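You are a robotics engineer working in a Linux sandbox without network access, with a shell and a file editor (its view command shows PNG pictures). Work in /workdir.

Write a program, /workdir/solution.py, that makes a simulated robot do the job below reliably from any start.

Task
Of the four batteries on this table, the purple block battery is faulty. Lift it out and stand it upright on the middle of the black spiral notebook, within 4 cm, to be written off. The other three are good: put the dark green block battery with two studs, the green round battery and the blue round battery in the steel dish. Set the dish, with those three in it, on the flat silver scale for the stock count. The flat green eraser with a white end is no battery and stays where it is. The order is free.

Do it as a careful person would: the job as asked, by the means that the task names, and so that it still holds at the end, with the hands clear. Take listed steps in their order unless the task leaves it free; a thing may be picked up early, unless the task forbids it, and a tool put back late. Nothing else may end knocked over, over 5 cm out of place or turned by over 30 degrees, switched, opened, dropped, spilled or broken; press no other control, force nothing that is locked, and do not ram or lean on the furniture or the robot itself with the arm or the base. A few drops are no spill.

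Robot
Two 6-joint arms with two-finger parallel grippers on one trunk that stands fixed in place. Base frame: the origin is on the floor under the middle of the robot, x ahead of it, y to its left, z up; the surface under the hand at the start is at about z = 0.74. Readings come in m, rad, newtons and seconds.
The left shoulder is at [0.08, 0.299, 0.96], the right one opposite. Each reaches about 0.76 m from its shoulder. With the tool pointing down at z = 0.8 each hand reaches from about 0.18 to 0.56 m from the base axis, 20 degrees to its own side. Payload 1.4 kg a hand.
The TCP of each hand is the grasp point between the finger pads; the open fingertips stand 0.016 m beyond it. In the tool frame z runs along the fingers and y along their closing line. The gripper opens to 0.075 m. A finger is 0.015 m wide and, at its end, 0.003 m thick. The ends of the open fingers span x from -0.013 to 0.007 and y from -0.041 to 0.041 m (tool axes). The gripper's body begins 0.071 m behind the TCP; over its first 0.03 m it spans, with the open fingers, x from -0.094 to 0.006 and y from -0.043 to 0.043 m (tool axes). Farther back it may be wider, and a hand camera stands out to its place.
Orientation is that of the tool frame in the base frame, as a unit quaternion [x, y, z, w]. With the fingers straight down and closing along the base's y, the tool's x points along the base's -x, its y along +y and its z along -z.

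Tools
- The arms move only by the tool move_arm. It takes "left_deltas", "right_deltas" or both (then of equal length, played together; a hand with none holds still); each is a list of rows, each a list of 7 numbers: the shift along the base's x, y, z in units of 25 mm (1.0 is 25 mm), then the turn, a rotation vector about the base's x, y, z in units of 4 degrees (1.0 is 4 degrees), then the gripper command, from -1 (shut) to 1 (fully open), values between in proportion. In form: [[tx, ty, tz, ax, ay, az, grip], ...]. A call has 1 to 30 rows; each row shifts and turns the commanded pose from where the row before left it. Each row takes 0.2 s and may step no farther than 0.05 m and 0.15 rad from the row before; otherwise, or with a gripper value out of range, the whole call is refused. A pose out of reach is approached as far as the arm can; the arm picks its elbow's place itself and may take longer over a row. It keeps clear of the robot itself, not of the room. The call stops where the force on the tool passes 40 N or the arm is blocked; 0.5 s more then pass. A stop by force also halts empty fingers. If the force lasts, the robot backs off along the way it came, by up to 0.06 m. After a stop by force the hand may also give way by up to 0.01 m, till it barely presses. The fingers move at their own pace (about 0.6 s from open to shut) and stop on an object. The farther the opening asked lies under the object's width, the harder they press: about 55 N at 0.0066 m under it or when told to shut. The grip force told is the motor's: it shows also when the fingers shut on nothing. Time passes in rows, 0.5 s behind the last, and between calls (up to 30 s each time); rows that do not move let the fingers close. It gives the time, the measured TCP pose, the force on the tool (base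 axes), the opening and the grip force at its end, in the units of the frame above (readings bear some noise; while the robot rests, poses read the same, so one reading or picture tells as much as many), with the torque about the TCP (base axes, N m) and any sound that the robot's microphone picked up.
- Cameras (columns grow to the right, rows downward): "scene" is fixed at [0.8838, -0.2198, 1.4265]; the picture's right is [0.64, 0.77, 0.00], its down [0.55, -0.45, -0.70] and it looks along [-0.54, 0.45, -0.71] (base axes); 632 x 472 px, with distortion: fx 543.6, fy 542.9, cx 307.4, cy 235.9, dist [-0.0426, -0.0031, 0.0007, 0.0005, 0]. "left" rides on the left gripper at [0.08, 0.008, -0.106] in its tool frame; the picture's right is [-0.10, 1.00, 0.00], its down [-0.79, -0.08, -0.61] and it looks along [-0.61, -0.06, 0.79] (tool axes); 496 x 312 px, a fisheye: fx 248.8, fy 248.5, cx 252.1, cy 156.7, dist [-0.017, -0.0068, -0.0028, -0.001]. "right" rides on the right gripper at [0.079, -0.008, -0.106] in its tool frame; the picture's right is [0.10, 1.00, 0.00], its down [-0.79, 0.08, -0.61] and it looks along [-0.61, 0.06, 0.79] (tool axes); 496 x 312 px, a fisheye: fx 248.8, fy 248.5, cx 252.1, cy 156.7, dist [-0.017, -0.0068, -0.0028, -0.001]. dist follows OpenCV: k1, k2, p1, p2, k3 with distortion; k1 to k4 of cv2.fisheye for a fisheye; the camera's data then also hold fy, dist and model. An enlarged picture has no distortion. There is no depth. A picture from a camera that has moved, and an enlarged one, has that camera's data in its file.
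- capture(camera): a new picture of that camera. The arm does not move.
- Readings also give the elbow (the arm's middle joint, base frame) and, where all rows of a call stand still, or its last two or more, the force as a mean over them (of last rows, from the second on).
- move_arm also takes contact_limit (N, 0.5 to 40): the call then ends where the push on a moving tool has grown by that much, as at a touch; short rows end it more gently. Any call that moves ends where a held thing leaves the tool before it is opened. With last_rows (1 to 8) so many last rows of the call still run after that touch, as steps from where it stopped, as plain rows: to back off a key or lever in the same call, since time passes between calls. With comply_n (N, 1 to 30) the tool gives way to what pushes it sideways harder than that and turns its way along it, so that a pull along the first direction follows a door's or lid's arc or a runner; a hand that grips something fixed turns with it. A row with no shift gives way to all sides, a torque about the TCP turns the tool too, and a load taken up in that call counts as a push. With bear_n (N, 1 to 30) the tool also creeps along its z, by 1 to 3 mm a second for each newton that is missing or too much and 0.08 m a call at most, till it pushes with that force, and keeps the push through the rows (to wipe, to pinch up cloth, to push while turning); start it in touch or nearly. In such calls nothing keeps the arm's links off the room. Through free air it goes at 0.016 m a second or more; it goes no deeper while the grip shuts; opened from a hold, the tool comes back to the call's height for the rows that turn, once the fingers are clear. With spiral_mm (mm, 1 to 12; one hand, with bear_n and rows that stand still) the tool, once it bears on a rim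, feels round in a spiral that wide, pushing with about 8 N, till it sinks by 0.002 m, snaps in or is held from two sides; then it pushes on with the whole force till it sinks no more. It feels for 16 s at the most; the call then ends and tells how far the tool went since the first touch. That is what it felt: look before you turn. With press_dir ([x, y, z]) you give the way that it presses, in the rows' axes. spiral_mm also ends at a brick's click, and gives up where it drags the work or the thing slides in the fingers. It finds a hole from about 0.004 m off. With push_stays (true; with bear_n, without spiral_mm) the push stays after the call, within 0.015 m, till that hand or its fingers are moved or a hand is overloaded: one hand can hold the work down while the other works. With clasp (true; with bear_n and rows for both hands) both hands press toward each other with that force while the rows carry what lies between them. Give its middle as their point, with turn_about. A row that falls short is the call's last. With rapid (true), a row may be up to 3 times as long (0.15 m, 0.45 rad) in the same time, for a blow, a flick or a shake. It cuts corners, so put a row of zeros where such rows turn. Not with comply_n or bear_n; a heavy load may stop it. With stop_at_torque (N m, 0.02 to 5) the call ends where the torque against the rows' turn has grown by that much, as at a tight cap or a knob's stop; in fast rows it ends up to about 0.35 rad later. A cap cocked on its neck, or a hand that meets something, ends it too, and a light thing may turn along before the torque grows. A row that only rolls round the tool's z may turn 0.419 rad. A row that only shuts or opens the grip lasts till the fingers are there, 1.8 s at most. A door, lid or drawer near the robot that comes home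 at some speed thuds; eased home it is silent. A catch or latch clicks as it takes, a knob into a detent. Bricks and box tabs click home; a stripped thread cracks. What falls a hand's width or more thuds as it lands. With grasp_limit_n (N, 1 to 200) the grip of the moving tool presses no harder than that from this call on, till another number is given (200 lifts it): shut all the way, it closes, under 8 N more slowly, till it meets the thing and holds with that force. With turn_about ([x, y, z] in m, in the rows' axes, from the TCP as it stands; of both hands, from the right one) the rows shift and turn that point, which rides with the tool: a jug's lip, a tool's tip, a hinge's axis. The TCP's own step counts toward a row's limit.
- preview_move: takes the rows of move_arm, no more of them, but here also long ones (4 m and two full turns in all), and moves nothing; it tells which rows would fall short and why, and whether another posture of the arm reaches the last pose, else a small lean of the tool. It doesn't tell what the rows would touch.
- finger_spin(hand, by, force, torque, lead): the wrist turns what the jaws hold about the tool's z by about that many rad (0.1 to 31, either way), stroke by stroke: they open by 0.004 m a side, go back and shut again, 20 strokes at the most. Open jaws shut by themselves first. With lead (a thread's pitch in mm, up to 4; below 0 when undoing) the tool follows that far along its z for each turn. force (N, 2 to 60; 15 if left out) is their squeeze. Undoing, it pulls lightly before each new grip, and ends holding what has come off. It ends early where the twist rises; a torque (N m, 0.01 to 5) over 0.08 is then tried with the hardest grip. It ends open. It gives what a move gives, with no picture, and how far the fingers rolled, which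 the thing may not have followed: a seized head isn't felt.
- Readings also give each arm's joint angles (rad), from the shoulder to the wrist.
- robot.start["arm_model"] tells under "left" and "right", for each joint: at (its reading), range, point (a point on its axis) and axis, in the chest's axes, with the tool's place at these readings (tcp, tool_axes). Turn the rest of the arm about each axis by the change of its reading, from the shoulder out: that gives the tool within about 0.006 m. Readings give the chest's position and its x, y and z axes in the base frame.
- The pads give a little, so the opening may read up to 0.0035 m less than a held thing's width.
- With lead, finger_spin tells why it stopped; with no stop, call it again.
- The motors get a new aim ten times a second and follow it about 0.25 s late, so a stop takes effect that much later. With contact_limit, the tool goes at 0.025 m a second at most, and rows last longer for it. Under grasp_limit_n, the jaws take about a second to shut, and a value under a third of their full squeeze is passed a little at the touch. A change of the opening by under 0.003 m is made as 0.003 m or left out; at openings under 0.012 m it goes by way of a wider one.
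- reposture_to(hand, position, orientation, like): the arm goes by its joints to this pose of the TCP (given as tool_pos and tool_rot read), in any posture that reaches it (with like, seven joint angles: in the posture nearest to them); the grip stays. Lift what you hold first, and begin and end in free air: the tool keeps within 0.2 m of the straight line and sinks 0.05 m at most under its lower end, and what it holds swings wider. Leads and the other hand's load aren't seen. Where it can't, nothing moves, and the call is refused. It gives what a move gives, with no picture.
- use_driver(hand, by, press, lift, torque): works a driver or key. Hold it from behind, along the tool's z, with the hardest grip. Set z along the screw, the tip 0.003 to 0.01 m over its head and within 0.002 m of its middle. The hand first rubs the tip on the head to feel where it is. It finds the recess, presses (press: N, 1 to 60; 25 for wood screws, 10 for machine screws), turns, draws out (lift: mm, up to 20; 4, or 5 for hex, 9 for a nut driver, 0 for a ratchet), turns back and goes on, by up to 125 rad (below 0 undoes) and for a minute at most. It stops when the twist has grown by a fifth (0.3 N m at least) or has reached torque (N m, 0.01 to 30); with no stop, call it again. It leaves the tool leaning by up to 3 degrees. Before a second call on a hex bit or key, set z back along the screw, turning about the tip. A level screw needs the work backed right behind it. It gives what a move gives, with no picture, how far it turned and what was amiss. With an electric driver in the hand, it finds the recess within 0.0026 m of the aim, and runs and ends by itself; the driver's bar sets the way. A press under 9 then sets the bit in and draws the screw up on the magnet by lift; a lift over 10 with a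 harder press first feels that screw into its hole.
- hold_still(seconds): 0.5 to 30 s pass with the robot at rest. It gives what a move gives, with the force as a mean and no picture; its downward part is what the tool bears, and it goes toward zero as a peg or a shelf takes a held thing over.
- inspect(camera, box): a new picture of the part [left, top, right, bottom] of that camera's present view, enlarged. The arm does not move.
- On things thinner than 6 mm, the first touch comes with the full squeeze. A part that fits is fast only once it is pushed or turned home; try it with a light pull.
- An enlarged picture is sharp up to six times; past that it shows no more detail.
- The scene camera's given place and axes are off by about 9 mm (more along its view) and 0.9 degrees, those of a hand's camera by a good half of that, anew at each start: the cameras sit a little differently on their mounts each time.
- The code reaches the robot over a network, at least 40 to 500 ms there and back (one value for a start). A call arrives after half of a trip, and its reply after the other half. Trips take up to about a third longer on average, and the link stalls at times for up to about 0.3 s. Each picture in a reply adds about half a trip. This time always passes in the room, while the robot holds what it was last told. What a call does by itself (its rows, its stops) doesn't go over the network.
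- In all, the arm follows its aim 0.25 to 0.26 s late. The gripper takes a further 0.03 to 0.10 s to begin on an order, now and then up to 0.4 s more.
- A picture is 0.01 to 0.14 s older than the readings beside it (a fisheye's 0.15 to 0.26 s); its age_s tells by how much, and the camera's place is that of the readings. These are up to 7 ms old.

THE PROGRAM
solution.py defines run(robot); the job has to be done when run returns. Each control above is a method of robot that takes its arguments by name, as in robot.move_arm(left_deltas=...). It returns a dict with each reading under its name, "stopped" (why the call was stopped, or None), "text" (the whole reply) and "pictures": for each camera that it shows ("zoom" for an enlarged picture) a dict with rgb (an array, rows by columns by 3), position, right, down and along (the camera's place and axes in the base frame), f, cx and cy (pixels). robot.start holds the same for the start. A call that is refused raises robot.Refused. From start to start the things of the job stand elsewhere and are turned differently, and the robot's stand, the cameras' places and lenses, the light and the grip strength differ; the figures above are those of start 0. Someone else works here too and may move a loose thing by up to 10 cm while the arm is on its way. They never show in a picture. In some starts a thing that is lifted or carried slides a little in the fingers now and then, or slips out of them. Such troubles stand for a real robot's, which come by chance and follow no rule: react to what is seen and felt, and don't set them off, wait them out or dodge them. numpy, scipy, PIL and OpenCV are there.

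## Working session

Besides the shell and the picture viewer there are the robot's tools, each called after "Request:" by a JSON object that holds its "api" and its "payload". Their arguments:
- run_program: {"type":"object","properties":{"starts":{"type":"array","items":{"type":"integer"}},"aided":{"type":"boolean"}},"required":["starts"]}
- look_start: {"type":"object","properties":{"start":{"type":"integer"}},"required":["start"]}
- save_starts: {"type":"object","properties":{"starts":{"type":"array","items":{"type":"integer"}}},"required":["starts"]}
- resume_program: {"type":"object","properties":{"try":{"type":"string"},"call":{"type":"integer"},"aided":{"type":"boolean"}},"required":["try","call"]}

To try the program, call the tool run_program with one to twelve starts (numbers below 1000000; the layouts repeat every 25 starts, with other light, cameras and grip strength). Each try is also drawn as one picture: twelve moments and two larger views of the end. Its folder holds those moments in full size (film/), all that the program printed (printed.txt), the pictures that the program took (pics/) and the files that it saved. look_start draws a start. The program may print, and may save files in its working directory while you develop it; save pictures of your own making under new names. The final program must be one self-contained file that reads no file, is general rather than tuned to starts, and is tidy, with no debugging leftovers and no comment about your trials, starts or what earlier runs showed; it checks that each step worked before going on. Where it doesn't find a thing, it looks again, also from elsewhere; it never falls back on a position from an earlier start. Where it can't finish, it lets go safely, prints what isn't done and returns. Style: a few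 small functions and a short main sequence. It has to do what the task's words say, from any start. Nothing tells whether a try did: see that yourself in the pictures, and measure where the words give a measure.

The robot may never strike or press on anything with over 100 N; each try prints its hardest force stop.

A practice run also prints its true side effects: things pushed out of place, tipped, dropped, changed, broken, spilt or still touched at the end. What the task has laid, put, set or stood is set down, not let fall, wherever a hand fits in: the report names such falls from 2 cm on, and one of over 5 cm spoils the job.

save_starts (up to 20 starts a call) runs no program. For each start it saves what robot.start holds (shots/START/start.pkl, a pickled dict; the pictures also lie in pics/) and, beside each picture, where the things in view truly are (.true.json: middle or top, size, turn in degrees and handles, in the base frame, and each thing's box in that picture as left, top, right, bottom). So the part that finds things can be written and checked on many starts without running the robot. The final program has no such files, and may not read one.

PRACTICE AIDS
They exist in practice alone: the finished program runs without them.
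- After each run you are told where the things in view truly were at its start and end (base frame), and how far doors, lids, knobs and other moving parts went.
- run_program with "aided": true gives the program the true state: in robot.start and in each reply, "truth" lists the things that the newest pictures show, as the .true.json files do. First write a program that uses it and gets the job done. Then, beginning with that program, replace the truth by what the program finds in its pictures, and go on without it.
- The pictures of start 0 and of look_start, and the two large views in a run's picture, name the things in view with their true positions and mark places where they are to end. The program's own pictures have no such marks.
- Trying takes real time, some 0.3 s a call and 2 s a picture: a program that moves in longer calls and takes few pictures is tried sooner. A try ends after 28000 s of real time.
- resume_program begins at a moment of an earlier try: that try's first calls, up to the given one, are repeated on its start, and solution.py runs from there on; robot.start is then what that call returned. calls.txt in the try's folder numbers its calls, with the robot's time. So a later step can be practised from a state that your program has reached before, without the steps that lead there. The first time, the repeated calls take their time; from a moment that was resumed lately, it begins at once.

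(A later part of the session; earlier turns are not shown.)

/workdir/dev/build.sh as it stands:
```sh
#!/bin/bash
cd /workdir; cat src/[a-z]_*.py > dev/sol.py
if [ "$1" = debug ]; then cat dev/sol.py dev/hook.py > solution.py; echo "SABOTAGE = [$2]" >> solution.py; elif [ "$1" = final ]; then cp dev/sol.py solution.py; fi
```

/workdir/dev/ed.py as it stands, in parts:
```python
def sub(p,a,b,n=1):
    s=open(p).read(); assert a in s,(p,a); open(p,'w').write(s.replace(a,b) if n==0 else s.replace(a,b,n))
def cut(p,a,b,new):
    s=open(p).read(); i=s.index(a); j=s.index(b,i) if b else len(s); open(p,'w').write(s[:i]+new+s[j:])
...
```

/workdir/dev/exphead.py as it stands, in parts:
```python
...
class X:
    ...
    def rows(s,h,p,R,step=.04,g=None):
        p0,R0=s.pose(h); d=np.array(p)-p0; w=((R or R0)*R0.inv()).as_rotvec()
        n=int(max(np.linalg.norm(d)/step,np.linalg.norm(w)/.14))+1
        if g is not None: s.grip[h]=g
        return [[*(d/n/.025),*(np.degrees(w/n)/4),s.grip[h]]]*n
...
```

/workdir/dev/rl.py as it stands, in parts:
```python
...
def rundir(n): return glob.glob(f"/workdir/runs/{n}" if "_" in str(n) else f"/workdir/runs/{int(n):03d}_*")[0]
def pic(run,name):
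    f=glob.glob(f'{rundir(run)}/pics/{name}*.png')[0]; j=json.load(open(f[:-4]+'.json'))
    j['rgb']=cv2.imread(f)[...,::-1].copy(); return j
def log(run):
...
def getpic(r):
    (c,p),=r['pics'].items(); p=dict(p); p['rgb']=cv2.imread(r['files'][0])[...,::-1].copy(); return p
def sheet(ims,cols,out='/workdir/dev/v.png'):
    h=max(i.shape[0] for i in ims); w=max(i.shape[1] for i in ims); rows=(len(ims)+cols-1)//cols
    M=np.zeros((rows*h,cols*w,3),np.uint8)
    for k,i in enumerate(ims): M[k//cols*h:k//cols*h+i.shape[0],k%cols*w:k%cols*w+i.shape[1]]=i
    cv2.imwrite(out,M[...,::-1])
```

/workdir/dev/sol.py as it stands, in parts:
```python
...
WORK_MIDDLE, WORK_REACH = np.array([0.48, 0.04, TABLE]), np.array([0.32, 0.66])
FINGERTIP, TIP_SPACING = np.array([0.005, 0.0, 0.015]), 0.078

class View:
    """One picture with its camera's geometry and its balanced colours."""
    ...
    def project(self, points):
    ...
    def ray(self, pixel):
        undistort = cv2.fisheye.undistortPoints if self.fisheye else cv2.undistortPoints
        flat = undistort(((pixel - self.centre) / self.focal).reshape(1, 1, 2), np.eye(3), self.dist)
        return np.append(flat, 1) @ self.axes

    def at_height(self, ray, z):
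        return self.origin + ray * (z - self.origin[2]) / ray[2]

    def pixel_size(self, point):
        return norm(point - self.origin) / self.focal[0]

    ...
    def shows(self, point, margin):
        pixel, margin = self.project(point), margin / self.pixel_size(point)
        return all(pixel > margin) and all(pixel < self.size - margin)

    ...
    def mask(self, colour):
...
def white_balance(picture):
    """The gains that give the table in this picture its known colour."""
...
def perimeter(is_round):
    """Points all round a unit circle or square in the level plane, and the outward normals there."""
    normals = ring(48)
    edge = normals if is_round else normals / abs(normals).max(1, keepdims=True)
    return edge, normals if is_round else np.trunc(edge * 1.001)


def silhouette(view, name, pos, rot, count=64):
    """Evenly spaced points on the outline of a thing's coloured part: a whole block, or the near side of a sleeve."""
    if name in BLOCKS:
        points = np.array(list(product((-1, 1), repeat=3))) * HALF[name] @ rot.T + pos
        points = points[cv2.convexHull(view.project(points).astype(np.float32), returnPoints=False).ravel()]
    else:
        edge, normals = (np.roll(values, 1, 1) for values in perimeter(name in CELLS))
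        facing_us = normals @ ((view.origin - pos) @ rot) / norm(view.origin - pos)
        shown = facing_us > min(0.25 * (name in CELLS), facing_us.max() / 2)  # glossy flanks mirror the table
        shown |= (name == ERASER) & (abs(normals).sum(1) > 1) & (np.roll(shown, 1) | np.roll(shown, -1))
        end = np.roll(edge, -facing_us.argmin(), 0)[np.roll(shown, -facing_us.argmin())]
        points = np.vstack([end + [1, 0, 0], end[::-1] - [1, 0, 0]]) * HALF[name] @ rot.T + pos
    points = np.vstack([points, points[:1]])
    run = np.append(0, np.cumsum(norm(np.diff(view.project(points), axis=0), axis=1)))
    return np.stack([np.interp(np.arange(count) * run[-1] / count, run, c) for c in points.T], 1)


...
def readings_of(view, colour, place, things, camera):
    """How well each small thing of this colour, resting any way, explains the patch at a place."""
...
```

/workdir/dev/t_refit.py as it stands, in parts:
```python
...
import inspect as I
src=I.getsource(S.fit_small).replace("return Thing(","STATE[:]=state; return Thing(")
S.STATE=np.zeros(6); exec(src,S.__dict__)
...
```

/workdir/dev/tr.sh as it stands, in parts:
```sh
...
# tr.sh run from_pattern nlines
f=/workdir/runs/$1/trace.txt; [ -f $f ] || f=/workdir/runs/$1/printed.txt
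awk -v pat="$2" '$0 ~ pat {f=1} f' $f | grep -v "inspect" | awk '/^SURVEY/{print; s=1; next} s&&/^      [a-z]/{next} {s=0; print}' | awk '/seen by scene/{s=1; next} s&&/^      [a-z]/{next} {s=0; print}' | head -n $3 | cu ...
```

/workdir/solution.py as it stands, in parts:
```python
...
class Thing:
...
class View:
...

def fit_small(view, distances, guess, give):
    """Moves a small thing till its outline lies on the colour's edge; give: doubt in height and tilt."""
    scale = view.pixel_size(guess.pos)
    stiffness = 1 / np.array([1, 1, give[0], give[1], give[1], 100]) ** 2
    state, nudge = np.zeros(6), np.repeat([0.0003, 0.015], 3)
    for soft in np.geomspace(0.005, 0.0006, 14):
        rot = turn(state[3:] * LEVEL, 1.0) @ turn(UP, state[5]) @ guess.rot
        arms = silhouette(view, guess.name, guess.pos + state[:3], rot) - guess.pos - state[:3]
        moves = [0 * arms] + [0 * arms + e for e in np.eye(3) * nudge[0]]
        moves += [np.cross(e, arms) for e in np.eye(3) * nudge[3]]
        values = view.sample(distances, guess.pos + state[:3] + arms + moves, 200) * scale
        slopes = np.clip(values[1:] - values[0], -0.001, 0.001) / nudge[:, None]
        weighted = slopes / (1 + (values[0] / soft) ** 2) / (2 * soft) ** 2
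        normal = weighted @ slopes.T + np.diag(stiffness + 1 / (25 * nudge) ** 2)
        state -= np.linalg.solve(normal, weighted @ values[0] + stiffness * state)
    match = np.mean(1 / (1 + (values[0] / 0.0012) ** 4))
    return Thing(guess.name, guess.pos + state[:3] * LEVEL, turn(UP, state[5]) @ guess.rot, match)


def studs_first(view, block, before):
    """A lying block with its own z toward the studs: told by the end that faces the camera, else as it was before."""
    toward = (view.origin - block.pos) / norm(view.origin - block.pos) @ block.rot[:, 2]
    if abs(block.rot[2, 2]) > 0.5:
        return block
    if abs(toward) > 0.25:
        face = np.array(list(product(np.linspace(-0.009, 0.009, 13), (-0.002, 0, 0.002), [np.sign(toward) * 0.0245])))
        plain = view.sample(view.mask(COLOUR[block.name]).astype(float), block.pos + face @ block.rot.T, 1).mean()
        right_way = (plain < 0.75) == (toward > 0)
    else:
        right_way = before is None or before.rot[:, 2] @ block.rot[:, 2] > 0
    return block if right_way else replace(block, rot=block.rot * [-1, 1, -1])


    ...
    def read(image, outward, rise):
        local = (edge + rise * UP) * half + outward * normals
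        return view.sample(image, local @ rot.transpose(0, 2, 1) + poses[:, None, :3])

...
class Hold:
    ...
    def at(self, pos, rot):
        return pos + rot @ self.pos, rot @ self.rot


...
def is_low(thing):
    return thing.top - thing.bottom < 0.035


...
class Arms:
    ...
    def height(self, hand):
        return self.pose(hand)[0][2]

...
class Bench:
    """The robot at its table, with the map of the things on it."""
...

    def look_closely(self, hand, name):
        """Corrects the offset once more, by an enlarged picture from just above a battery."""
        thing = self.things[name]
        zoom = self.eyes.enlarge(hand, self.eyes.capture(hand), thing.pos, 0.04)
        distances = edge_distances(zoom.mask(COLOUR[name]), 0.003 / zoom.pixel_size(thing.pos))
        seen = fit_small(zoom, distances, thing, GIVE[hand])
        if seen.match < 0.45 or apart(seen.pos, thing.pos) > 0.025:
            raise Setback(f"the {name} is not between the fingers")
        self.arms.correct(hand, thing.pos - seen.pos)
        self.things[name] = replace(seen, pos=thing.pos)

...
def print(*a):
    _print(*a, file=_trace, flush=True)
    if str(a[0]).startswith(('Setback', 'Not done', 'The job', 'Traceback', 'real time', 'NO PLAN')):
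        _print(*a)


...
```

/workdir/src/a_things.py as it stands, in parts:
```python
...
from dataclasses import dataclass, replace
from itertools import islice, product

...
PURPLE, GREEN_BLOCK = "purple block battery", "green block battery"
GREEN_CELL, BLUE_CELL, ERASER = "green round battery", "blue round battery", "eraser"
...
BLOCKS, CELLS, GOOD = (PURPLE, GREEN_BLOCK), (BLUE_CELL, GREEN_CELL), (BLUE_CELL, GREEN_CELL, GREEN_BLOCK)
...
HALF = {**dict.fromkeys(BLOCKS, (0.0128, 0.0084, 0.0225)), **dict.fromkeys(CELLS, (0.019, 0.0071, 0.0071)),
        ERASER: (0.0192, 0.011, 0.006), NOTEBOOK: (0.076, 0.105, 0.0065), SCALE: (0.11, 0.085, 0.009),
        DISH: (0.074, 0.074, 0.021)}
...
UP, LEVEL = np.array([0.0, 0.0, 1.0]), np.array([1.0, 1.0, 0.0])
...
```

```bash
cd /workdir/dev && cat > replay.py <<'EOF'
"""Runs a try's own solution.py against its logged replies."""
import sys,os,glob,pickle,types,numpy as np,cv2,json
def load(run):
    d=f'/workdir/runs/{run}'; src=open(d+'/solution.py').read().split('# ================================================================ development hook')[0]
    M=types.ModuleType('m_'+run); sys.modules[M.__name__]=M; exec(src,M.__dict__)
    full=open(d+'/solution.py').read()
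    L=pickle.load(open(d+'/log.pkl','rb')); files=sorted(f for f in glob.glob(d+'/pics/*.png') if '/000_' not in f)
    s=int(run.split('start')[1])
    start=pickle.load(open(d+'/start.pkl' if os.path.exists(d+'/start.pkl') else f'/workdir/shots/{s}/start.pkl','rb'))
    for c in start['pictures']: start['pictures'][c]['rgb']=cv2.imread(f'{d}/pics/000_{c}.png')[...,::-1].copy()
    class End(BaseException): pass
    class R:
        class Refused(Exception): pass
        n=0; k=0
        def __getattr__(self,name):
            def call(**kw):
                if R.n>=len(L) or L[R.n][0]!=name: raise End(f'{R.n} {name}')
                _,_,r,pics=L[R.n]; R.n+=1; r=dict(r); r['pictures']={}
                for c,p in pics.items(): r['pictures'][c]={**p,'rgb':cv2.imread(files[R.k])[...,::-1].copy()}; R.k+=1
                R.last=r
                return r
            return call
    R.start=start; M.End=End; M.print=lambda *a:None
    if 'SABOTAGE = [' in full and not full.strip().endswith('[]'):
        exec('_carry = Bench.carry'+full.split('_carry = Bench.carry')[1],M.__dict__)
    return M,R
EOF
cat > t_z.py <<'EOF'
from replay import *
import inspect as I
run=sys.argv[1]; M,R=load(run)
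src=open(f'/workdir/runs/{run}/solution.py').read(); src=src[src.index('def fit_small'):src.index('def studs_first')]
M.STATE=np.zeros(6); exec(src.replace('def fit_small','def fit2').replace("return Thing(","STATE[:]=state; return Thing("),M.__dict__)
f=M.fit_small; last={}
def g(view,d,guess,give):
    if sys._getframe(1).f_code.co_name=='look_closely':
        out=[]
        for gv in((.0025,.035),(.01,.05)):
            t=M.fit2(view,d,guess,gv); out.append('m%.2f z%5.1f tilt %4.1f'%(t.match,M.STATE[2]*1e3,np.degrees(np.hypot(*M.STATE[3:5]))))
        last['s']=' | '.join(out)
    return f(view,d,guess,give)
M.fit_small=g
G=M.Bench.grip
def grip(b,n,h):
    low=M.is_low(b.things[n]); G(b,n,h)
    if n!=M.DISH:
        p,r=h.at(b.things[n].pos,b.things[n].rot)
        print(run,n[:11].replace(' ','_'),h.hand[0],'lean %2.0f'%np.degrees(np.arccos(min(1,-r[2,2]))),last['s'],'touch %5.1f'%((b.arms.height(h.hand)-p[2])*1e3) if low else 'tall',flush=True)
M.Bench.grip=grip
try: M.run(R())
except M.End as e: print(run,'diverged',e)
EOF
nproc; ls ../runs | grep -E "^01[01]_" | OMP_NUM_THREADS=1 xargs -P 8 -n1 python3 t_z.py > /tmp/z.txt 2>&1; sort -k2,2 -s /tmp/z.txt | cut -c5-
```

```text
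2
start17 blue_round_ r lean 15 m0.84 z -3.1 tilt  0.3 | m0.90 z -8.6 tilt  1.4 touch  -6.6
start15 blue_round_ r lean 15 m0.91 z -2.2 tilt  0.2 | m0.94 z -5.6 tilt  1.2 touch  -3.8
start16 blue_round_ r lean 12 m0.92 z -1.8 tilt  0.8 | m0.93 z -4.7 tilt  2.2 touch   0.3
start22 blue_round_ r lean 12 m0.86 z -1.9 tilt  0.5 | m0.92 z -6.6 tilt  2.3 touch  -3.5
start14 blue_round_ l lean 24 m0.86 z -1.9 tilt  1.8 | m0.91 z -6.0 tilt  3.7 touch   0.5
start19 blue_round_ r lean 15 m0.91 z -2.9 tilt  0.2 | m0.94 z -7.4 tilt  1.5 touch  -3.2
start19 blue_round_ r lean 24 m0.85 z -2.8 tilt  0.5 | m0.91 z-10.7 tilt  3.6 touch  -3.5
start1 blue_round_ r lean 35 m0.73 z -3.6 tilt  0.5 | m0.87 z-13.4 tilt  2.9 touch  -5.4
start24 blue_round_ r lean 24 m0.75 z -2.1 tilt  1.6 | m0.88 z -9.3 tilt  4.4 touch  -1.6
start4 blue_round_ r lean 12 m0.80 z -3.7 tilt  0.9 | m0.93 z-12.1 tilt  2.6 touch  -2.6
start9 blue_round_ r lean 12 m0.71 z -3.3 tilt  1.2 | m0.88 z-12.4 tilt  2.3 touch  -4.9
start4 blue_round_ r lean 24 m0.90 z -1.8 tilt  0.9 | m0.97 z -6.8 tilt  2.9 touch  -2.7
start6 blue_round_ r lean 15 m0.90 z -1.7 tilt  0.4 | m0.92 z -4.3 tilt  1.8 touch  -3.2
start11 blue_round_ r lean  0 m0.85 z -3.3 tilt  0.9 | m0.93 z-11.2 tilt  2.1 touch  -2.6
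start13 blue_round_ l lean 12 m0.86 z -2.8 tilt  1.1 | m0.91 z -7.0 tilt  3.1 touch  -3.2
start6 blue_round_ l lean 24 m0.93 z -2.1 tilt  2.1 | m0.93 z -6.7 tilt  4.1 touch  -0.1
start10 blue_round_ r lean  0 m0.83 z -2.2 tilt  0.3 | m0.90 z -6.9 tilt  2.1 touch  -2.4
start5 blue_round_ l lean  0 m0.87 z -1.3 tilt  0.9 | m0.90 z -5.3 tilt  2.4 touch  -1.1
start7 blue_round_ l lean 12 m0.89 z -1.2 tilt  2.0 | m0.91 z -2.1 tilt  3.3 touch   0.8
start2 blue_round_ r lean 12 m0.91 z -1.4 tilt  1.6 | m0.94 z -5.8 tilt  3.6 touch  -1.7
start12 blue_round_ r lean 15 m0.90 z -1.6 tilt  0.4 | m0.92 z -4.6 tilt  1.7 touch  -1.7
start12 blue_round_ r lean 24 m0.87 z -1.9 tilt  1.3 | m0.95 z -6.3 tilt  3.1 touch  -3.7
start1 green_block r lean 35 m0.92 z -5.0 tilt  1.5 | m0.94 z -6.1 tilt  1.6 tall
start15 green_block r lean 15 m0.72 z -1.9 tilt  1.3 | m0.79 z -6.6 tilt  5.8 tall
start16 green_block r lean 15 m0.62 z -2.1 tilt  1.8 | m0.68 z -5.7 tilt  6.0 tall
start22 green_block r lean 12 m1.00 z -1.9 tilt  1.7 | m1.00 z -4.1 tilt  1.1 tall
start14 green_block r lean 35 m0.98 z  2.1 tilt  0.1 | m0.98 z  2.5 tilt  0.1 tall
start19 green_block l lean 35 m0.92 z  3.0 tilt  1.4 | m0.94 z  4.2 tilt  3.1 tall
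start17 green_block r lean 35 m0.93 z  0.7 tilt  0.2 | m0.93 z  0.9 tilt  0.4 tall
start24 green_block r lean 35 m0.98 z -1.3 tilt  1.0 | m0.98 z -1.6 tilt  1.0 tall
start6 green_block l lean 35 m0.98 z -1.0 tilt  1.2 | m0.98 z -1.2 tilt  1.4 tall
start9 green_block r lean 24 m0.84 z -3.7 tilt  1.5 | m0.94 z -7.0 tilt  0.4 tall
start4 green_block r lean 30 m1.00 z -0.5 tilt  0.2 | m1.00 z -1.4 tilt  0.3 tall
start12 green_block l lean 45 m0.95 z  3.6 tilt  1.0 | m1.00 z  5.7 tilt  0.8 tall
start11 green_block r lean  0 m0.99 z -2.0 tilt  1.7 | m1.00 z -3.9 tilt  2.1 tall
start13 green_block l lean  0 m0.99 z -0.8 tilt  1.6 | m1.00 z -1.7 tilt  2.1 tall
start10 green_block r lean 24 m0.66 z  0.9 tilt  0.6 | m0.65 z  2.1 tilt  1.6 touch  -3.8
start5 green_block l lean 12 m0.97 z -1.8 tilt  1.4 | m0.97 z -3.3 tilt  1.0 tall
start7 green_block l lean 15 m0.98 z  1.4 tilt  2.7 | m0.99 z  2.9 tilt  2.8 tall
start2 green_block r lean 24 m0.70 z  2.6 tilt  0.9 | m0.77 z  9.4 tilt  1.4 touch  -0.9
start19 green_round r lean 24 m0.96 z  1.0 tilt  0.2 | m0.96 z  2.4 tilt  0.9 touch  -2.3
start1 green_round l lean 35 m0.94 z  3.7 tilt  2.5 | m0.95 z  6.8 tilt  1.9 touch   2.7
start15 green_round l lean 24 m0.97 z  3.0 tilt  1.8 | m0.96 z  6.1 tilt  0.7 touch  -1.1
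start16 green_round l lean 15 m0.99 z  2.0 tilt  0.2 | m0.99 z  4.1 tilt  1.0 touch   3.5
start22 green_round r lean 12 m0.98 z  1.7 tilt  0.5 | m0.98 z  3.2 tilt  0.0 touch  -2.3
start14 green_round l lean 24 m0.95 z  1.1 tilt  0.3 | m0.95 z  2.4 tilt  0.2 touch  -2.2
start17 green_round r lean 24 m0.82 z  2.8 tilt  1.5 | m0.96 z 10.1 tilt  1.8 touch   4.9
start6 green_round l lean 24 m0.96 z  1.9 tilt  1.0 | m0.96 z  4.1 tilt  0.3 touch  -0.6
start9 green_round r lean 12 m0.97 z -0.3 tilt  1.4 | m0.97 z -0.5 tilt  1.7 touch  -4.6
start4 green_round r lean 24 m0.97 z  1.1 tilt  0.1 | m0.97 z  2.6 tilt  0.7 touch  -2.2
start11 green_round r lean 12 m0.97 z -0.3 tilt  1.6 | m0.97 z -0.4 tilt  2.0 touch  -3.3
start24 green_round l lean 15 m0.99 z  1.4 tilt  0.2 | m0.99 z  2.7 tilt  0.4 touch  -1.0
start24 green_round r lean 24 m0.97 z  2.1 tilt  0.5 | m0.98 z  5.2 tilt  0.9 touch  -0.7
start13 green_round l lean 12 m0.97 z -1.2 tilt  2.0 | m0.98 z -2.4 tilt  2.0 touch  -5.0
start12 green_round r lean 24 m0.98 z  1.6 tilt  0.6 | m0.97 z  3.5 tilt  0.3 touch  -1.7
start10 green_round r lean 24 m0.96 z  0.3 tilt  0.3 | m0.96 z  0.3 tilt  0.4 touch  -3.0
start5 green_round l lean 12 m0.96 z  1.6 tilt  0.2 | m0.96 z  3.7 tilt  1.1 touch  -2.5
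start7 green_round l lean 12 m0.97 z -0.8 tilt  1.3 | m0.97 z -1.5 tilt  1.3 touch  -1.9
start2 green_round r lean 24 m0.97 z  3.1 tilt  1.7 | m0.97 z  6.9 tilt  0.7 touch   1.2
start17 purple_bloc l lean 12 m0.99 z -2.2 tilt  1.0 | m0.99 z -3.3 tilt  0.8 tall
start15 purple_bloc l lean  0 m0.99 z -1.6 tilt  2.8 | m1.00 z -3.4 tilt  2.7 tall
start19 purple_bloc l lean  0 m0.97 z -1.0 tilt  1.1 | m0.97 z -3.0 tilt  0.4 tall
start16 purple_bloc l lean  0 m1.00 z  2.2 tilt  2.0 | m1.00 z  3.5 tilt  1.8 tall
start1 purple_bloc l lean  0 m0.99 z -1.3 tilt  2.1 | m1.00 z -2.3 tilt  2.1 tall
start22 purple_bloc l lean 35 m0.93 z  0.3 tilt  1.5 | m0.94 z  0.6 tilt  1.7 tall
start14 purple_bloc l lean 15 m0.99 z -1.1 tilt  1.2 | m0.99 z -4.3 tilt  0.4 tall
start12 purple_bloc l lean  0 m0.99 z -1.7 tilt  1.8 | m1.00 z -3.3 tilt  1.6 tall
start24 purple_bloc l lean  0 m1.00 z -0.5 tilt  0.6 | m1.00 z -1.9 tilt  0.4 tall
start4 purple_bloc l lean 12 m0.97 z -0.5 tilt  1.5 | m0.97 z -1.0 tilt  1.6 tall
start6 purple_bloc l lean  0 m0.98 z -1.9 tilt  2.0 | m0.99 z -4.5 tilt  1.4 tall
start9 purple_bloc l lean 12 m1.00 z  1.7 tilt  1.3 | m1.00 z  2.7 tilt  1.7 tall
start11 purple_bloc l lean  0 m0.96 z  0.9 tilt  1.0 | m0.96 z  2.0 tilt  0.7 tall
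start10 purple_bloc l lean  0 m0.95 z -1.4 tilt  2.7 | m0.96 z -5.6 tilt  1.6 tall
start13 purple_bloc l lean 15 m0.99 z -0.1 tilt  0.7 | m0.99 z -0.6 tilt  0.7 tall
start5 purple_bloc l lean  0 m0.99 z -2.1 tilt  2.2 | m1.00 z -5.6 tilt  1.3 tall
start2 purple_bloc l lean 12 m0.96 z -0.1 tilt  2.3 | m0.97 z  0.1 tilt  2.6 tall
start7 purple_bloc l lean 15 m0.97 z -0.4 tilt  1.8 | m0.98 z -1.0 tilt  2.3 tall
start13 purple_bloc l lean 45 m0.97 z -6.1 tilt  2.3 | m0.99 z -6.9 tilt  2.7 touch -10.6
start5 purple_bloc l lean  0 m0.97 z -0.3 tilt  0.2 | m0.98 z -0.7 tilt  0.4 touch  -1.3
start7 purple_bloc l lean 45 m0.99 z  4.9 tilt  1.3 | m1.00 z  5.7 tilt  0.7 touch   1.9
start5 purple_bloc l lean 45 m0.92 z  3.8 tilt  1.8 | m1.00 z  6.7 tilt  0.8 touch   3.9
start10 purple_bloc l lean  0 m0.94 z -0.9 tilt  1.7 | m0.95 z -1.6 tilt  2.5 touch  -2.5
start2 purple_bloc l lean 45 m0.88 z  8.9 tilt  1.5 | m0.98 z 10.4 tilt  1.5 touch   5.5
start10 purple_bloc r lean 15 m0.96 z  0.1 tilt  0.7 | m0.96 z  0.0 tilt  1.2 touch  -0.7
start10 purple_bloc r lean  0 m0.93 z -1.4 tilt  1.3 | m0.93 z -1.6 tilt  1.8 touch  -2.4
start10 purple_bloc r lean  0 m1.00 z -1.3 tilt  1.1 | m1.00 z -1.6 tilt  1.6 touch  -3.1
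```

```bash
cd /workdir/dev && cat > t_close.py <<'EOF'
"""t_close.py pattern run...: the close pictures of a thing, with masks."""
from rl import *
import re
ims=[]
for run in sys.argv[2:]:
    L=log(run); gains={c:S.white_balance(pic(run,'000_'+c)) for c in('scene','left','right')}
    for line in open(rundir(run)+'/trace.txt'):
        m=re.match(r'  #(\d+) inspect',line)
        if m: i=int(m.group(1))
        if line.startswith('CLOSE '+sys.argv[1]):
            n,k,r=L[i-1]; p=getpic(r); v=S.View(p,gains[k['camera']]); im=np.clip(255*(p['rgb']/255)**.6,0,255).astype(np.uint8)
            for c,col in(('green',(255,0,0)),('blue',(255,255,0)),('purple',(0,255,0))):
                cv2.drawContours(im,cv2.findContours(v.mask(c),cv2.RETR_LIST,cv2.CHAIN_APPROX_NONE)[0],-1,col,1)
            cv2.putText(im,f'{run} {i} '+re.search(r' m [0-9.]+',line).group(0),(3,15),0,.5,(255,0,0),1); ims.append(im)
sheet(ims,3)
EOF
python3 t_close.py "green block" 010_start15 010_start16 010_start9 011_start10 011_start2 010_start17
```

```text
(no output)
```

View /workdir/dev/v.png

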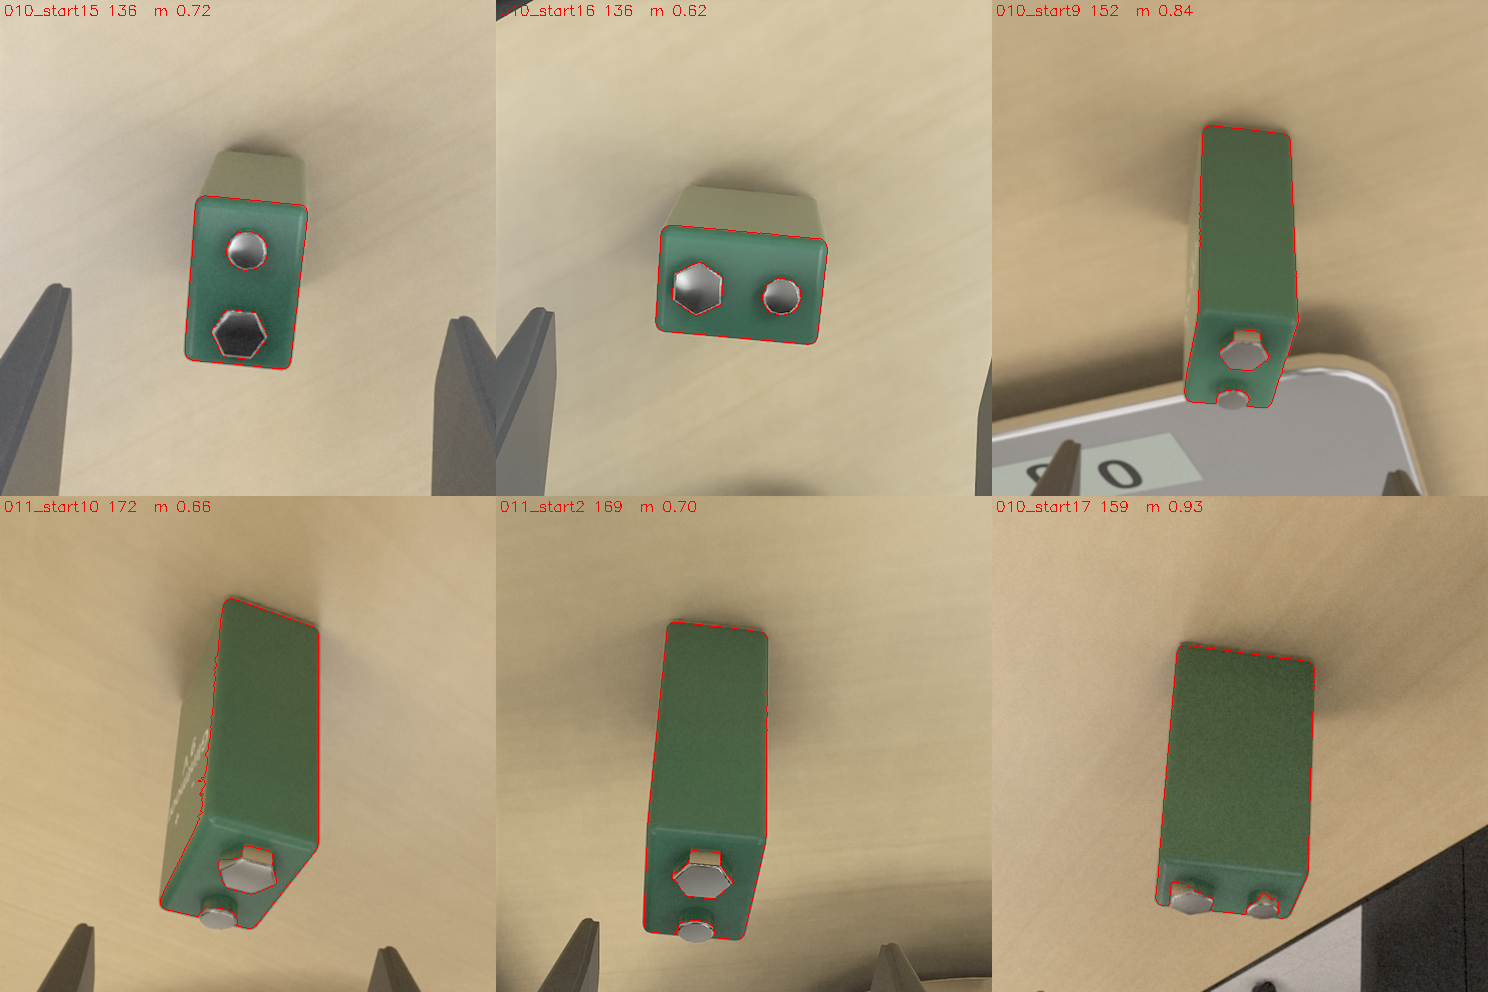

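```bash
cd /workdir && for r in runs/010_* runs/011_*; do echo "$r $(grep -m1 -A12 'seen by scene' $r/trace.txt | grep -m1 'green block' | cut -c26-) || $(grep -m1 TRUE $r/trace.txt | grep -o '; green [^;]*') || $(grep 'LINE UP green block' $r/trace.txt | head -1| cut -c29-100)"; done; head -22 runs/011_start10/trace.txt | cut -c1-200; head -12 runs/011_start2/trace.txt | cut -c1-120
```

```text
runs/010_start1  [ 0.3578 -0.1819  0.7625] yaw 100 m 0.83 || ; green [0.367, -0.172, 0.764] t0 || [ 0.358  -0.1819  0.7625] yaw 109 m 0.93 offset [-0.0082 -0.0096  0.    
runs/010_start12  [ 0.3787 -0.0932  0.7625] yaw 108 m 0.98 || ; green [0.384, -0.099, 0.764] t0 || [ 0.3787 -0.0932  0.7625] yaw 109 m 0.96 offset [-0.0083  0.0257  0.    
runs/010_start14  [ 0.3651 -0.0174  0.7625] yaw 37 m 0.87 || ; green [0.352, -0.02, 0.764] t0 || [ 0.365  -0.0175  0.7625] yaw 40 m 0.98 offset [ 0.0072 -0.0105  0.    ]
runs/010_start15  [ 0.2541 -0.1395  0.7625] yaw -38 m 0.86 || ; green [0.254, -0.148, 0.764] t0 || [ 0.254  -0.1395  0.7625] yaw -33 m 0.76 offset [-0.0026  0.0006  0.    
runs/010_start16  [ 0.2422 -0.1838  0.7625] yaw 63 m 0.89 || ; green [0.238, -0.17, 0.764] t0 || [ 0.2423 -0.1837  0.7625] yaw 58 m 0.67 offset [ 0.001  -0.0188  0.    ]
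runs/010_start17  [ 0.254  -0.1266  0.7625] yaw 23 m 0.96 || ; green [0.256, -0.124, 0.764] t0 || [ 0.2542 -0.1265  0.7625] yaw 23 m 0.94 offset [ 0.0045 -0.0061  0.    ]
runs/010_start19  [ 0.2805 -0.101   0.7625] yaw -48 m 0.93 || ; green [0.287, -0.1, 0.764] t0 || [ 0.2807 -0.101   0.7625] yaw 136 m 0.93 offset [0.0039 0.0147 0.    ] m
runs/010_start22  [ 0.3659 -0.2473  0.7625] yaw -23 m 0.93 || ; green [0.364, -0.238, 0.764] t0 || [ 0.3659 -0.2472  0.7625] yaw 163 m 1.00 offset [-0.0025 -0.0151  0.    
runs/010_start24  [ 0.3935 -0.1984  0.7625] yaw -1 m 0.87 || ; green [0.383, -0.2, 0.764] t0 || [ 0.3936 -0.1984  0.7625] yaw 175 m 0.94 offset [ 0.0042 -0.0011  0.    
runs/010_start4  [ 0.3186 -0.3376  0.7625] yaw 47 m 0.94 || ; green [0.31, -0.32, 0.764] t0 || [ 0.3188 -0.3374  0.7625] yaw 44 m 1.00 offset [ 0.0138 -0.0176  0.    ]
runs/010_start6  [0.2578 0.0326 0.7625] yaw 45 m 0.67 || ; green [0.253, 0.038, 0.764] t0 || [0.258  0.0326 0.7625] yaw 49 m 0.91 offset [0.0082 0.0021 0.    ] mount
runs/010_start9  [ 0.3891 -0.3258  0.7625] yaw 147 m 0.87 || ; green [0.38, -0.296, 0.764] t0 || [ 0.3891 -0.3258  0.7625] yaw -29 m 0.85 offset [ 0.0118 -0.0277  0.    
runs/011_start10  [ 0.3473 -0.2271  0.7528] yaw -149 m 0.74 LYING z=[-0.9 -0.5 -0. ] || ; green [0.354, -0.221, 0.764] t0 || [ 0.3475 -0.2269  0.7528] yaw 32 m 0.73 LYING z=[0.9 0.5 0. ] offset [-0
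runs/011_start11  [ 0.2421 -0.3236  0.7625] yaw 104 m 0.92 || ; green [0.236, -0.322, 0.764] t0 || [ 0.242  -0.3236  0.7625] yaw 111 m 0.98 offset [ 0.0134 -0.0052  0.    
runs/011_start13  [0.2979 0.1235 0.7625] yaw -27 m 0.68 || ; green [0.298, 0.11, 0.764] t0 || [0.2978 0.1235 0.7625] yaw 142 m 0.99 offset [0.0002 0.0068 0.    ] moun
runs/011_start2  [ 0.3485 -0.1016  0.7625] yaw -9 m 0.71 || ; green [0.365, -0.103, 0.764] t0 || [ 0.3387 -0.1001  0.7528] yaw -9 m 0.79 LYING z=[ 1.  -0.2 -0. ] offset 
runs/011_start5  [0.3176 0.1802 0.7528] yaw 170 m 0.74 LYING z=[-1.   0.2  0. ] || ; green [0.316, 0.191, 0.764] t0 || [0.3272 0.1788 0.7625] yaw -15 m 0.97 offset [ 0.006  -0.0104  0.    ] m
runs/011_start7  [0.2289 0.0028 0.7625] yaw 120 m 0.80 || ; green [0.242, -0.013, 0.764] t0 || [0.2292 0.0018 0.7625] yaw -49 m 0.98 offset [-0.0071  0.0211  0.    ] m
  #1 l n=23 d=[-232.6  522.5  -32.6] g=1.00 -> t=5.3 [0.0405, 0.559, 0.9397] F[0.4, 3.6, 0.9] gap 0.0750  
  #2 r n=14 d=[-270.2 -314.9  -31. ] g=1.00 -> t=8.7 [0.0402, -0.5588, 0.9461] F[0.9, 0.4, 2.1] gap 0.0750  
  #3 capture {'camera': 'scene'}
      TRUE purple [0.281, -0.056, 0.764] t0; notebook [0.406, 0.209, 0.746] t0; green [0.354, -0.221, 0.764] t0; steel [0.512, -0.071, 0.761] t0; aa [0.364, -0.048, 0.747] t0; aa [0.278, -0.247, 0.747
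  #4 inspect {'camera': 'scene', 'box': [151, 226, 210, 285]}
  #5 inspect {'camera': 'scene', 'box': [208, 240, 269, 301]}
  #6 inspect {'camera': 'scene', 'box': [287, 273, 353, 338]}
  #7 inspect {'camera': 'scene', 'box': [217, 218, 276, 277]}
  #8 inspect {'camera': 'scene', 'box': [302, 239, 363, 301]}
  seen by scene
      eraser [ 0.3501 -0.3548  0.746 ] yaw 89 m 1.00
      green round battery [ 0.3722 -0.0447  0.7471] yaw -159 m 0.95
      purple block battery [ 0.2842 -0.0542  0.7625] yaw -52 m 0.95
      blue round battery [ 0.2827 -0.2422  0.7471] yaw 32 m 0.86
      green block battery [ 0.3473 -0.2271  0.7528] yaw -149 m 0.74 LYING z=[-0.9 -0.5 -0. ]
SURVEY offset {'left': array([0., 0., 0.]), 'right': array([0., 0., 0.])}
      eraser [ 0.3501 -0.3548  0.746 ] yaw 89 m 1.00
      green round battery [ 0.3722 -0.0447  0.7471] yaw -159 m 0.95
      purple block battery [ 0.2842 -0.0542  0.7625] yaw -52 m 0.95
      blue round battery [ 0.2827 -0.2422  0.7471] yaw 32 m 0.86
      green block battery [ 0.3473 -0.2271  0.7528] yaw -149 m 0.74 LYING z=[-0.9 -0.5 -0. ]
      notebook [0.4105 0.2061 0.7465] yaw 178 m 0.45
  #1 l n=22 d=[-226.3  501.2  -57.6] g=1.00 -> t=5.0 [0.0405, 0.5586, 0.9418] F[0.5, 0.6, -1.2] gap 0.0750  
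  #2 r n=16 d=[-324.  -336.8  -31.1] g=1.00 -> t=8.9 [0.0409, -0.5608, 0.9413] F[0.2, 0.5, -0.9] gap 0.0750  
  #3 capture {'camera': 'scene'}
      TRUE purple [0.371, -0.044, 0.764] t0; notebook [0.443, 0.302, 0.746] t0; green [0.365, -0.103, 0.764] t0; steel [
  #4 inspect {'camera': 'scene', 'box': [260, 217, 323, 280]}
  #5 inspect {'camera': 'scene', 'box': [205, 226, 269, 290]}
  #6 inspect {'camera': 'scene', 'box': [115, 235, 177, 297]}
  #7 inspect {'camera': 'scene', 'box': [187, 202, 248, 263]}
  seen by scene
      eraser [ 0.3021 -0.2663  0.746 ] yaw 89 m 1.00
      green round battery [0.3467 0.0053 0.7471] yaw 42 m 0.98
      blue round battery [ 0.2598 -0.1233  0.7471] yaw 101 m 0.95
```

```bash
cd /workdir/dev && cat > t_gb.py <<'EOF'
"""Collects the enlarged pictures that hold the (standing) green block, before it is gripped."""
from rl import *
import re,os
out=[]
for d in sorted(glob.glob('/workdir/runs/0*_start*')):
    run=os.path.basename(d)
    if not os.path.exists(d+'/trace.txt'): continue
    try: L=log(run)
    except Exception: continue
    gains={c:S.white_balance(pic(run,'000_'+c)) for c in('scene','left','right')}
    first=True
    for i,(n,k,r) in enumerate(L):
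        if n=='capture' and 'truth' in r:
            t=[t for t in r['truth'] if t['name'].startswith('green') and 'centre' in t]
            if not first and k['camera']=='scene': t=[]
            if k['camera']=='scene': first=False
            tr=t[0] if t else None
        if n=='inspect' and tr and tr['centre'][2]<.766 and tr['tilt']==0:
            p=getpic(r); v=S.View(p,gains[k['camera']])
            if v.shows(np.array(tr['centre']),.035 if k['camera']=='scene' else .02):
                out.append((run,i+1,k['camera'],p,gains[k['camera']],tr)); tr=None
pickle.dump(out,open('/tmp/gb.pkl','wb')); print(len(out),sum(o[2]=='scene' for o in out)); print(out[0][5])
ims=[]
for run,i,cam,p,g,tr in out:
    if cam!='scene': continue
    v=S.View(p,g); im=np.clip(255*(p['rgb']/255)**.6,0,255).astype(np.uint8); m=v.mask('green')
    cv2.drawContours(im,cv2.findContours(m,cv2.RETR_LIST,cv2.CHAIN_APPROX_NONE)[0],-1,(255,0,0),1)
    ys,xs=np.nonzero(m); c=v.project(np.array(tr['centre'])); near=np.hypot(xs-c[0],ys-c[1])<150; x,y=int(xs[near].mean()),int(ys[near].mean())
    im=cv2.copyMakeBorder(im,120,120,120,120,0)[y:y+240,x:x+240].copy()
    cv2.putText(im,f'{run} {i}',(3,15),0,.5,(255,0,0),1); ims.append(im)
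sheet(ims,6)
EOF
python3 t_gb.py
```

```text
82 18
{'name': 'green nine volt battery', 'centre': [0.367, -0.172, 0.764], 'size': [0.026, 0.017, 0.048], 'yaw': 111.0, 'tilt': 0, 'foot_top_z': [0.74, 0.788]}
```

View /workdir/dev/v.png

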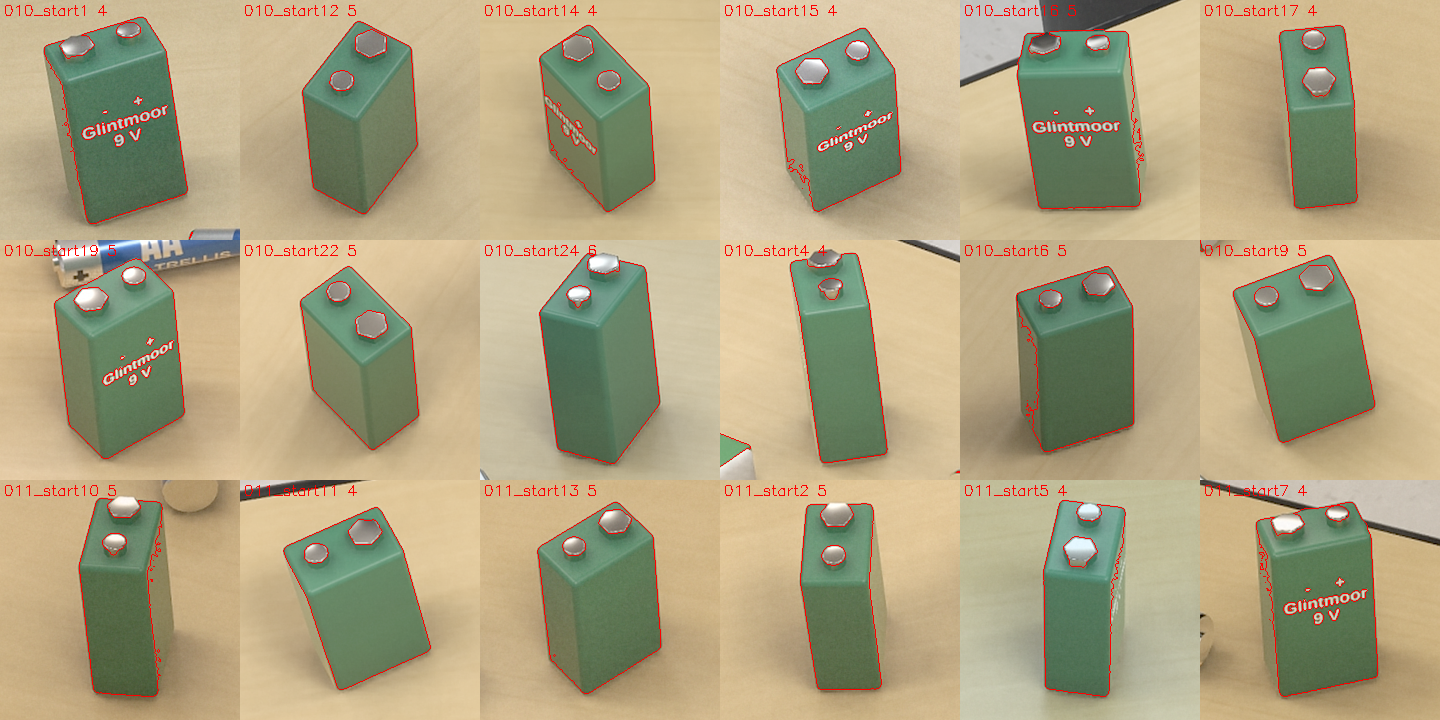

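```bash
cd /workdir/dev && cat ed.py && cp -r ../src /tmp/src_011 && python3 - <<'EOF'
from ed import *
cut(B,'def silhouette','def fit_small','''def block_outline(name, toward):
    """The edges round those faces of a unit cube that show their colour; glossy flanks mirror the table."""
    corners = np.array(list(product((-1, 1), repeat=3)))
    edges = np.array([pair for pair in combinations(corners, 2) if np.dot(*pair) == 1])
    shown = (abs(toward) - HALF[name]) / norm(toward) > GRAZING[name]
    return edges[(edges.mean(1) * toward * shown > 0).sum(1) == 1]


def sleeve_outline(name, toward):
    """The edges round the near side of a round or square unit sleeve."""
    edge, normals = (np.roll(values, 1, 1) for values in perimeter(name in CELLS))
    facing_us = normals @ toward / norm(toward)
    shown = facing_us > min(GRAZING[name], facing_us.max() / 2)
    shown |= (name == ERASER) & (abs(normals).sum(1) > 1) & (np.roll(shown, 1) | np.roll(shown, -1))
    end = np.roll(edge, -facing_us.argmin(), 0)[np.roll(shown, -facing_us.argmin())]
    points = np.vstack([end + [1, 0, 0], end[::-1] - [1, 0, 0]])
    return np.stack([points, np.roll(points, -1, 0)], 1)


def silhouette(view, name, pos, rot, count=64):
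    """Evenly spaced points on the outline of a small thing's coloured part."""
    edges = (block_outline if name in BLOCKS else sleeve_outline)(name, (view.origin - pos) @ rot)
    starts, ends = (edges * HALF[name] @ rot.T + pos).transpose(1, 0, 2)
    run = np.append(0, np.cumsum(norm(view.project(ends) - view.project(starts), axis=1)))
    share, index = np.modf(np.interp((np.arange(count) + 0.5) * run[-1] / count, run, np.arange(len(run))))
    return starts[index.astype(int)] + share[:, None] * (ends - starts)[index.astype(int)]


''')
sub(A,'from itertools import islice, product','from itertools import combinations, islice, product')
sub(B,'FINGERTIP, TIP_SPACING =','GRAZING = {PURPLE: 0.05, GREEN_BLOCK: 0.3, BLUE_CELL: 0.25, GREEN_CELL: 0.25, ERASER: 0.0}  # cosines, below which colour fades\nFINGERTIP, TIP_SPACING =')
EOF
bash build.sh && cat > t_gb2.py <<'EOF'
from rl import *
import re,time
data=pickle.load(open('/tmp/gb.pkl','rb')); mounts={}
def mount(run,hand):
    if (run,hand) not in mounts:
        h=None; m=np.zeros(3)
        for line in open(rundir(run)+'/trace.txt'):
            if 'capture' in line: h=line.split("'")[3]
            if line.startswith('LINE UP') and h==hand: m=np.array(line.split('mount')[1].strip()[1:-1].split(),float); break
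        mounts[run,hand]=m
    return mounts[run,hand]
logs={}
items=[]
for run,i,cam,p,g,tr in data:
    shift=0
    if cam!='scene':
        L=logs.setdefault(run,None) or logs.__setitem__(run,log(run)) or logs[run]
        mv=[x for x in L[:i] if x[0]=='move_arm'][-1][2]; shift=S.Rotation.from_quat(mv[cam+'_tool_rot']).as_matrix()@mount(run,cam)
    v=S.View(p,g,shift); c=np.array(tr['centre'])
    n,lab,st,cen=cv2.connectedComponentsWithStats(v.mask('green'))
    c_=[(np.linalg.norm(v.at_height(v.ray(cen[k]),c[2])-c),k) for k in range(1,n) if st[k,4]*v.pixel_size(c)**2>2e-4]
    if not c_ or min(c_)[0]>.05: continue
    if cam!='scene' and not v.shows(v.at_height(v.ray(cen[min(c_)[1]]),c[2]),.028): continue
    items.append((run,i,cam,v,v.at_height(v.ray(cen[min(c_)[1]]),.755),tr))
for gz in map(float,sys.argv[1:]):
    S.GRAZING[S.GREEN_BLOCK]=gz; rows=[]
    for run,i,cam,v,place,tr in items:
        fits=list(S.readings_of(v,'green',place,{},cam))
        up=max((f for f in fits if f.name==S.GREEN_BLOCK and f.rot[2,2]>.9),key=lambda f:f.match)
        other=max((f for f in fits if not(f.name==S.GREEN_BLOCK and f.rot[2,2]>.9)),key=lambda f:f.match)
        rows.append((up.match-other.match,up.match,other.match,(np.degrees(np.arctan2(up.rot[1,0],up.rot[0,0]))-tr['yaw']+90)%180-90,run,i,cam,other.name))
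    for kind in(True,False):
        r=sorted(x for x in rows if (x[6]=='scene')==kind); a=np.array([x[:4] for x in r])
        print(gz,'scene' if kind else 'hand',len(r),'mean match %.2f min %.2f margin mean %.2f yaw rms %.1f'%(a[:,1].mean(),a[:,1].min(),a[:,0].mean(),np.sqrt((a[:,3]**2).mean())),'|',' '.join('%s:%d %.2f/%.2f'%(x[4][2:],x[5],x[1],x[2]) for x in r[:4]),flush=True)
EOF
(OMP_NUM_THREADS=1 python3 t_gb2.py 0 0.2 0.3 & OMP_NUM_THREADS=1 python3 t_gb2.py 0.25 0.35 0.4; wait)
```

```text
def sub(p,a,b,n=1):
    s=open(p).read(); assert a in s,(p,a); open(p,'w').write(s.replace(a,b) if n==0 else s.replace(a,b,n))
def cut(p,a,b,new):
    s=open(p).read(); i=s.index(a); j=s.index(b,i) if b else len(s); open(p,'w').write(s[:i]+new+s[j:])
A,B,C,D,E,F=['/workdir/src/'+n for n in('a_things.py','b_seeing.py','c_planning.py','d_arms.py','e_finding.py','f_job.py')]
H='/workdir/dev/hook.py'
0.25 scene 18 mean match 0.90 min 0.69 margin mean 0.27 yaw rms 3.8 | 0_start4:4 0.95/0.88 1_start10:5 0.92/0.82 1_start2:5 0.93/0.80 1_start7:4 0.89/0.75
0.25 hand 63 mean match 0.93 min 0.52 margin mean 0.30 yaw rms 3.1 | 0_start9:66 0.83/0.80 0_start17:48 0.52/0.48 0_start6:87 0.71/0.66 0_start9:146 0.91/0.80
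0.0 scene 18 mean match 0.84 min 0.65 margin mean 0.21 yaw rms 7.1 | 1_start10:5 0.69/0.74 1_start5:4 0.74/0.74 1_start2:5 0.70/0.69 0_start6:5 0.65/0.64
0.0 hand 63 mean match 0.88 min 0.48 margin mean 0.25 yaw rms 11.1 | 0_start9:152 0.75/0.78 1_start10:59 0.67/0.70 1_start10:167 0.70/0.72 0_start17:48 0.48/0.48
0.35 scene 18 mean match 0.86 min 0.65 margin mean 0.24 yaw rms 4.1 | 0_start4:4 0.95/0.88 1_start10:5 0.92/0.82 1_start2:5 0.93/0.80 1_start7:4 0.89/0.75
0.35 hand 63 mean match 0.89 min 0.50 margin mean 0.26 yaw rms 7.0 | 0_start9:66 0.83/0.80 0_start17:48 0.51/0.48 1_start13:132 0.82/0.78 0_start6:87 0.71/0.66
0.2 scene 18 mean match 0.91 min 0.68 margin mean 0.28 yaw rms 3.6 | 0_start4:4 0.95/0.88 1_start10:5 0.92/0.82 1_start2:5 0.93/0.80 1_start7:4 0.89/0.75
0.2 hand 63 mean match 0.93 min 0.52 margin mean 0.31 yaw rms 3.1 | 0_start9:66 0.83/0.80 0_start17:48 0.52/0.48 0_start6:87 0.71/0.66 0_start9:146 0.91/0.80
0.4 scene 18 mean match 0.85 min 0.65 margin mean 0.23 yaw rms 14.9 | 0_start4:4 0.95/0.88 0_start24:6 0.72/0.62 1_start10:5 0.92/0.82 1_start2:5 0.93/0.80
0.4 hand 63 mean match 0.88 min 0.43 margin mean 0.25 yaw rms 7.5 | 0_start17:48 0.43/0.48 1_start11:141 0.82/0.82 0_start9:66 0.83/0.80 1_start13:132 0.82/0.78
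0.3 scene 18 mean match 0.88 min 0.65 margin mean 0.25 yaw rms 4.0 | 0_start4:4 0.95/0.88 1_start10:5 0.92/0.82 1_start2:5 0.93/0.80 1_start7:4 0.89/0.75
0.3 hand 63 mean match 0.92 min 0.50 margin mean 0.29 yaw rms 6.9 | 0_start17:48 0.50/0.48 0_start9:66 0.83/0.80 0_start6:87 0.71/0.66 0_start19:12 0.67/0.57
```

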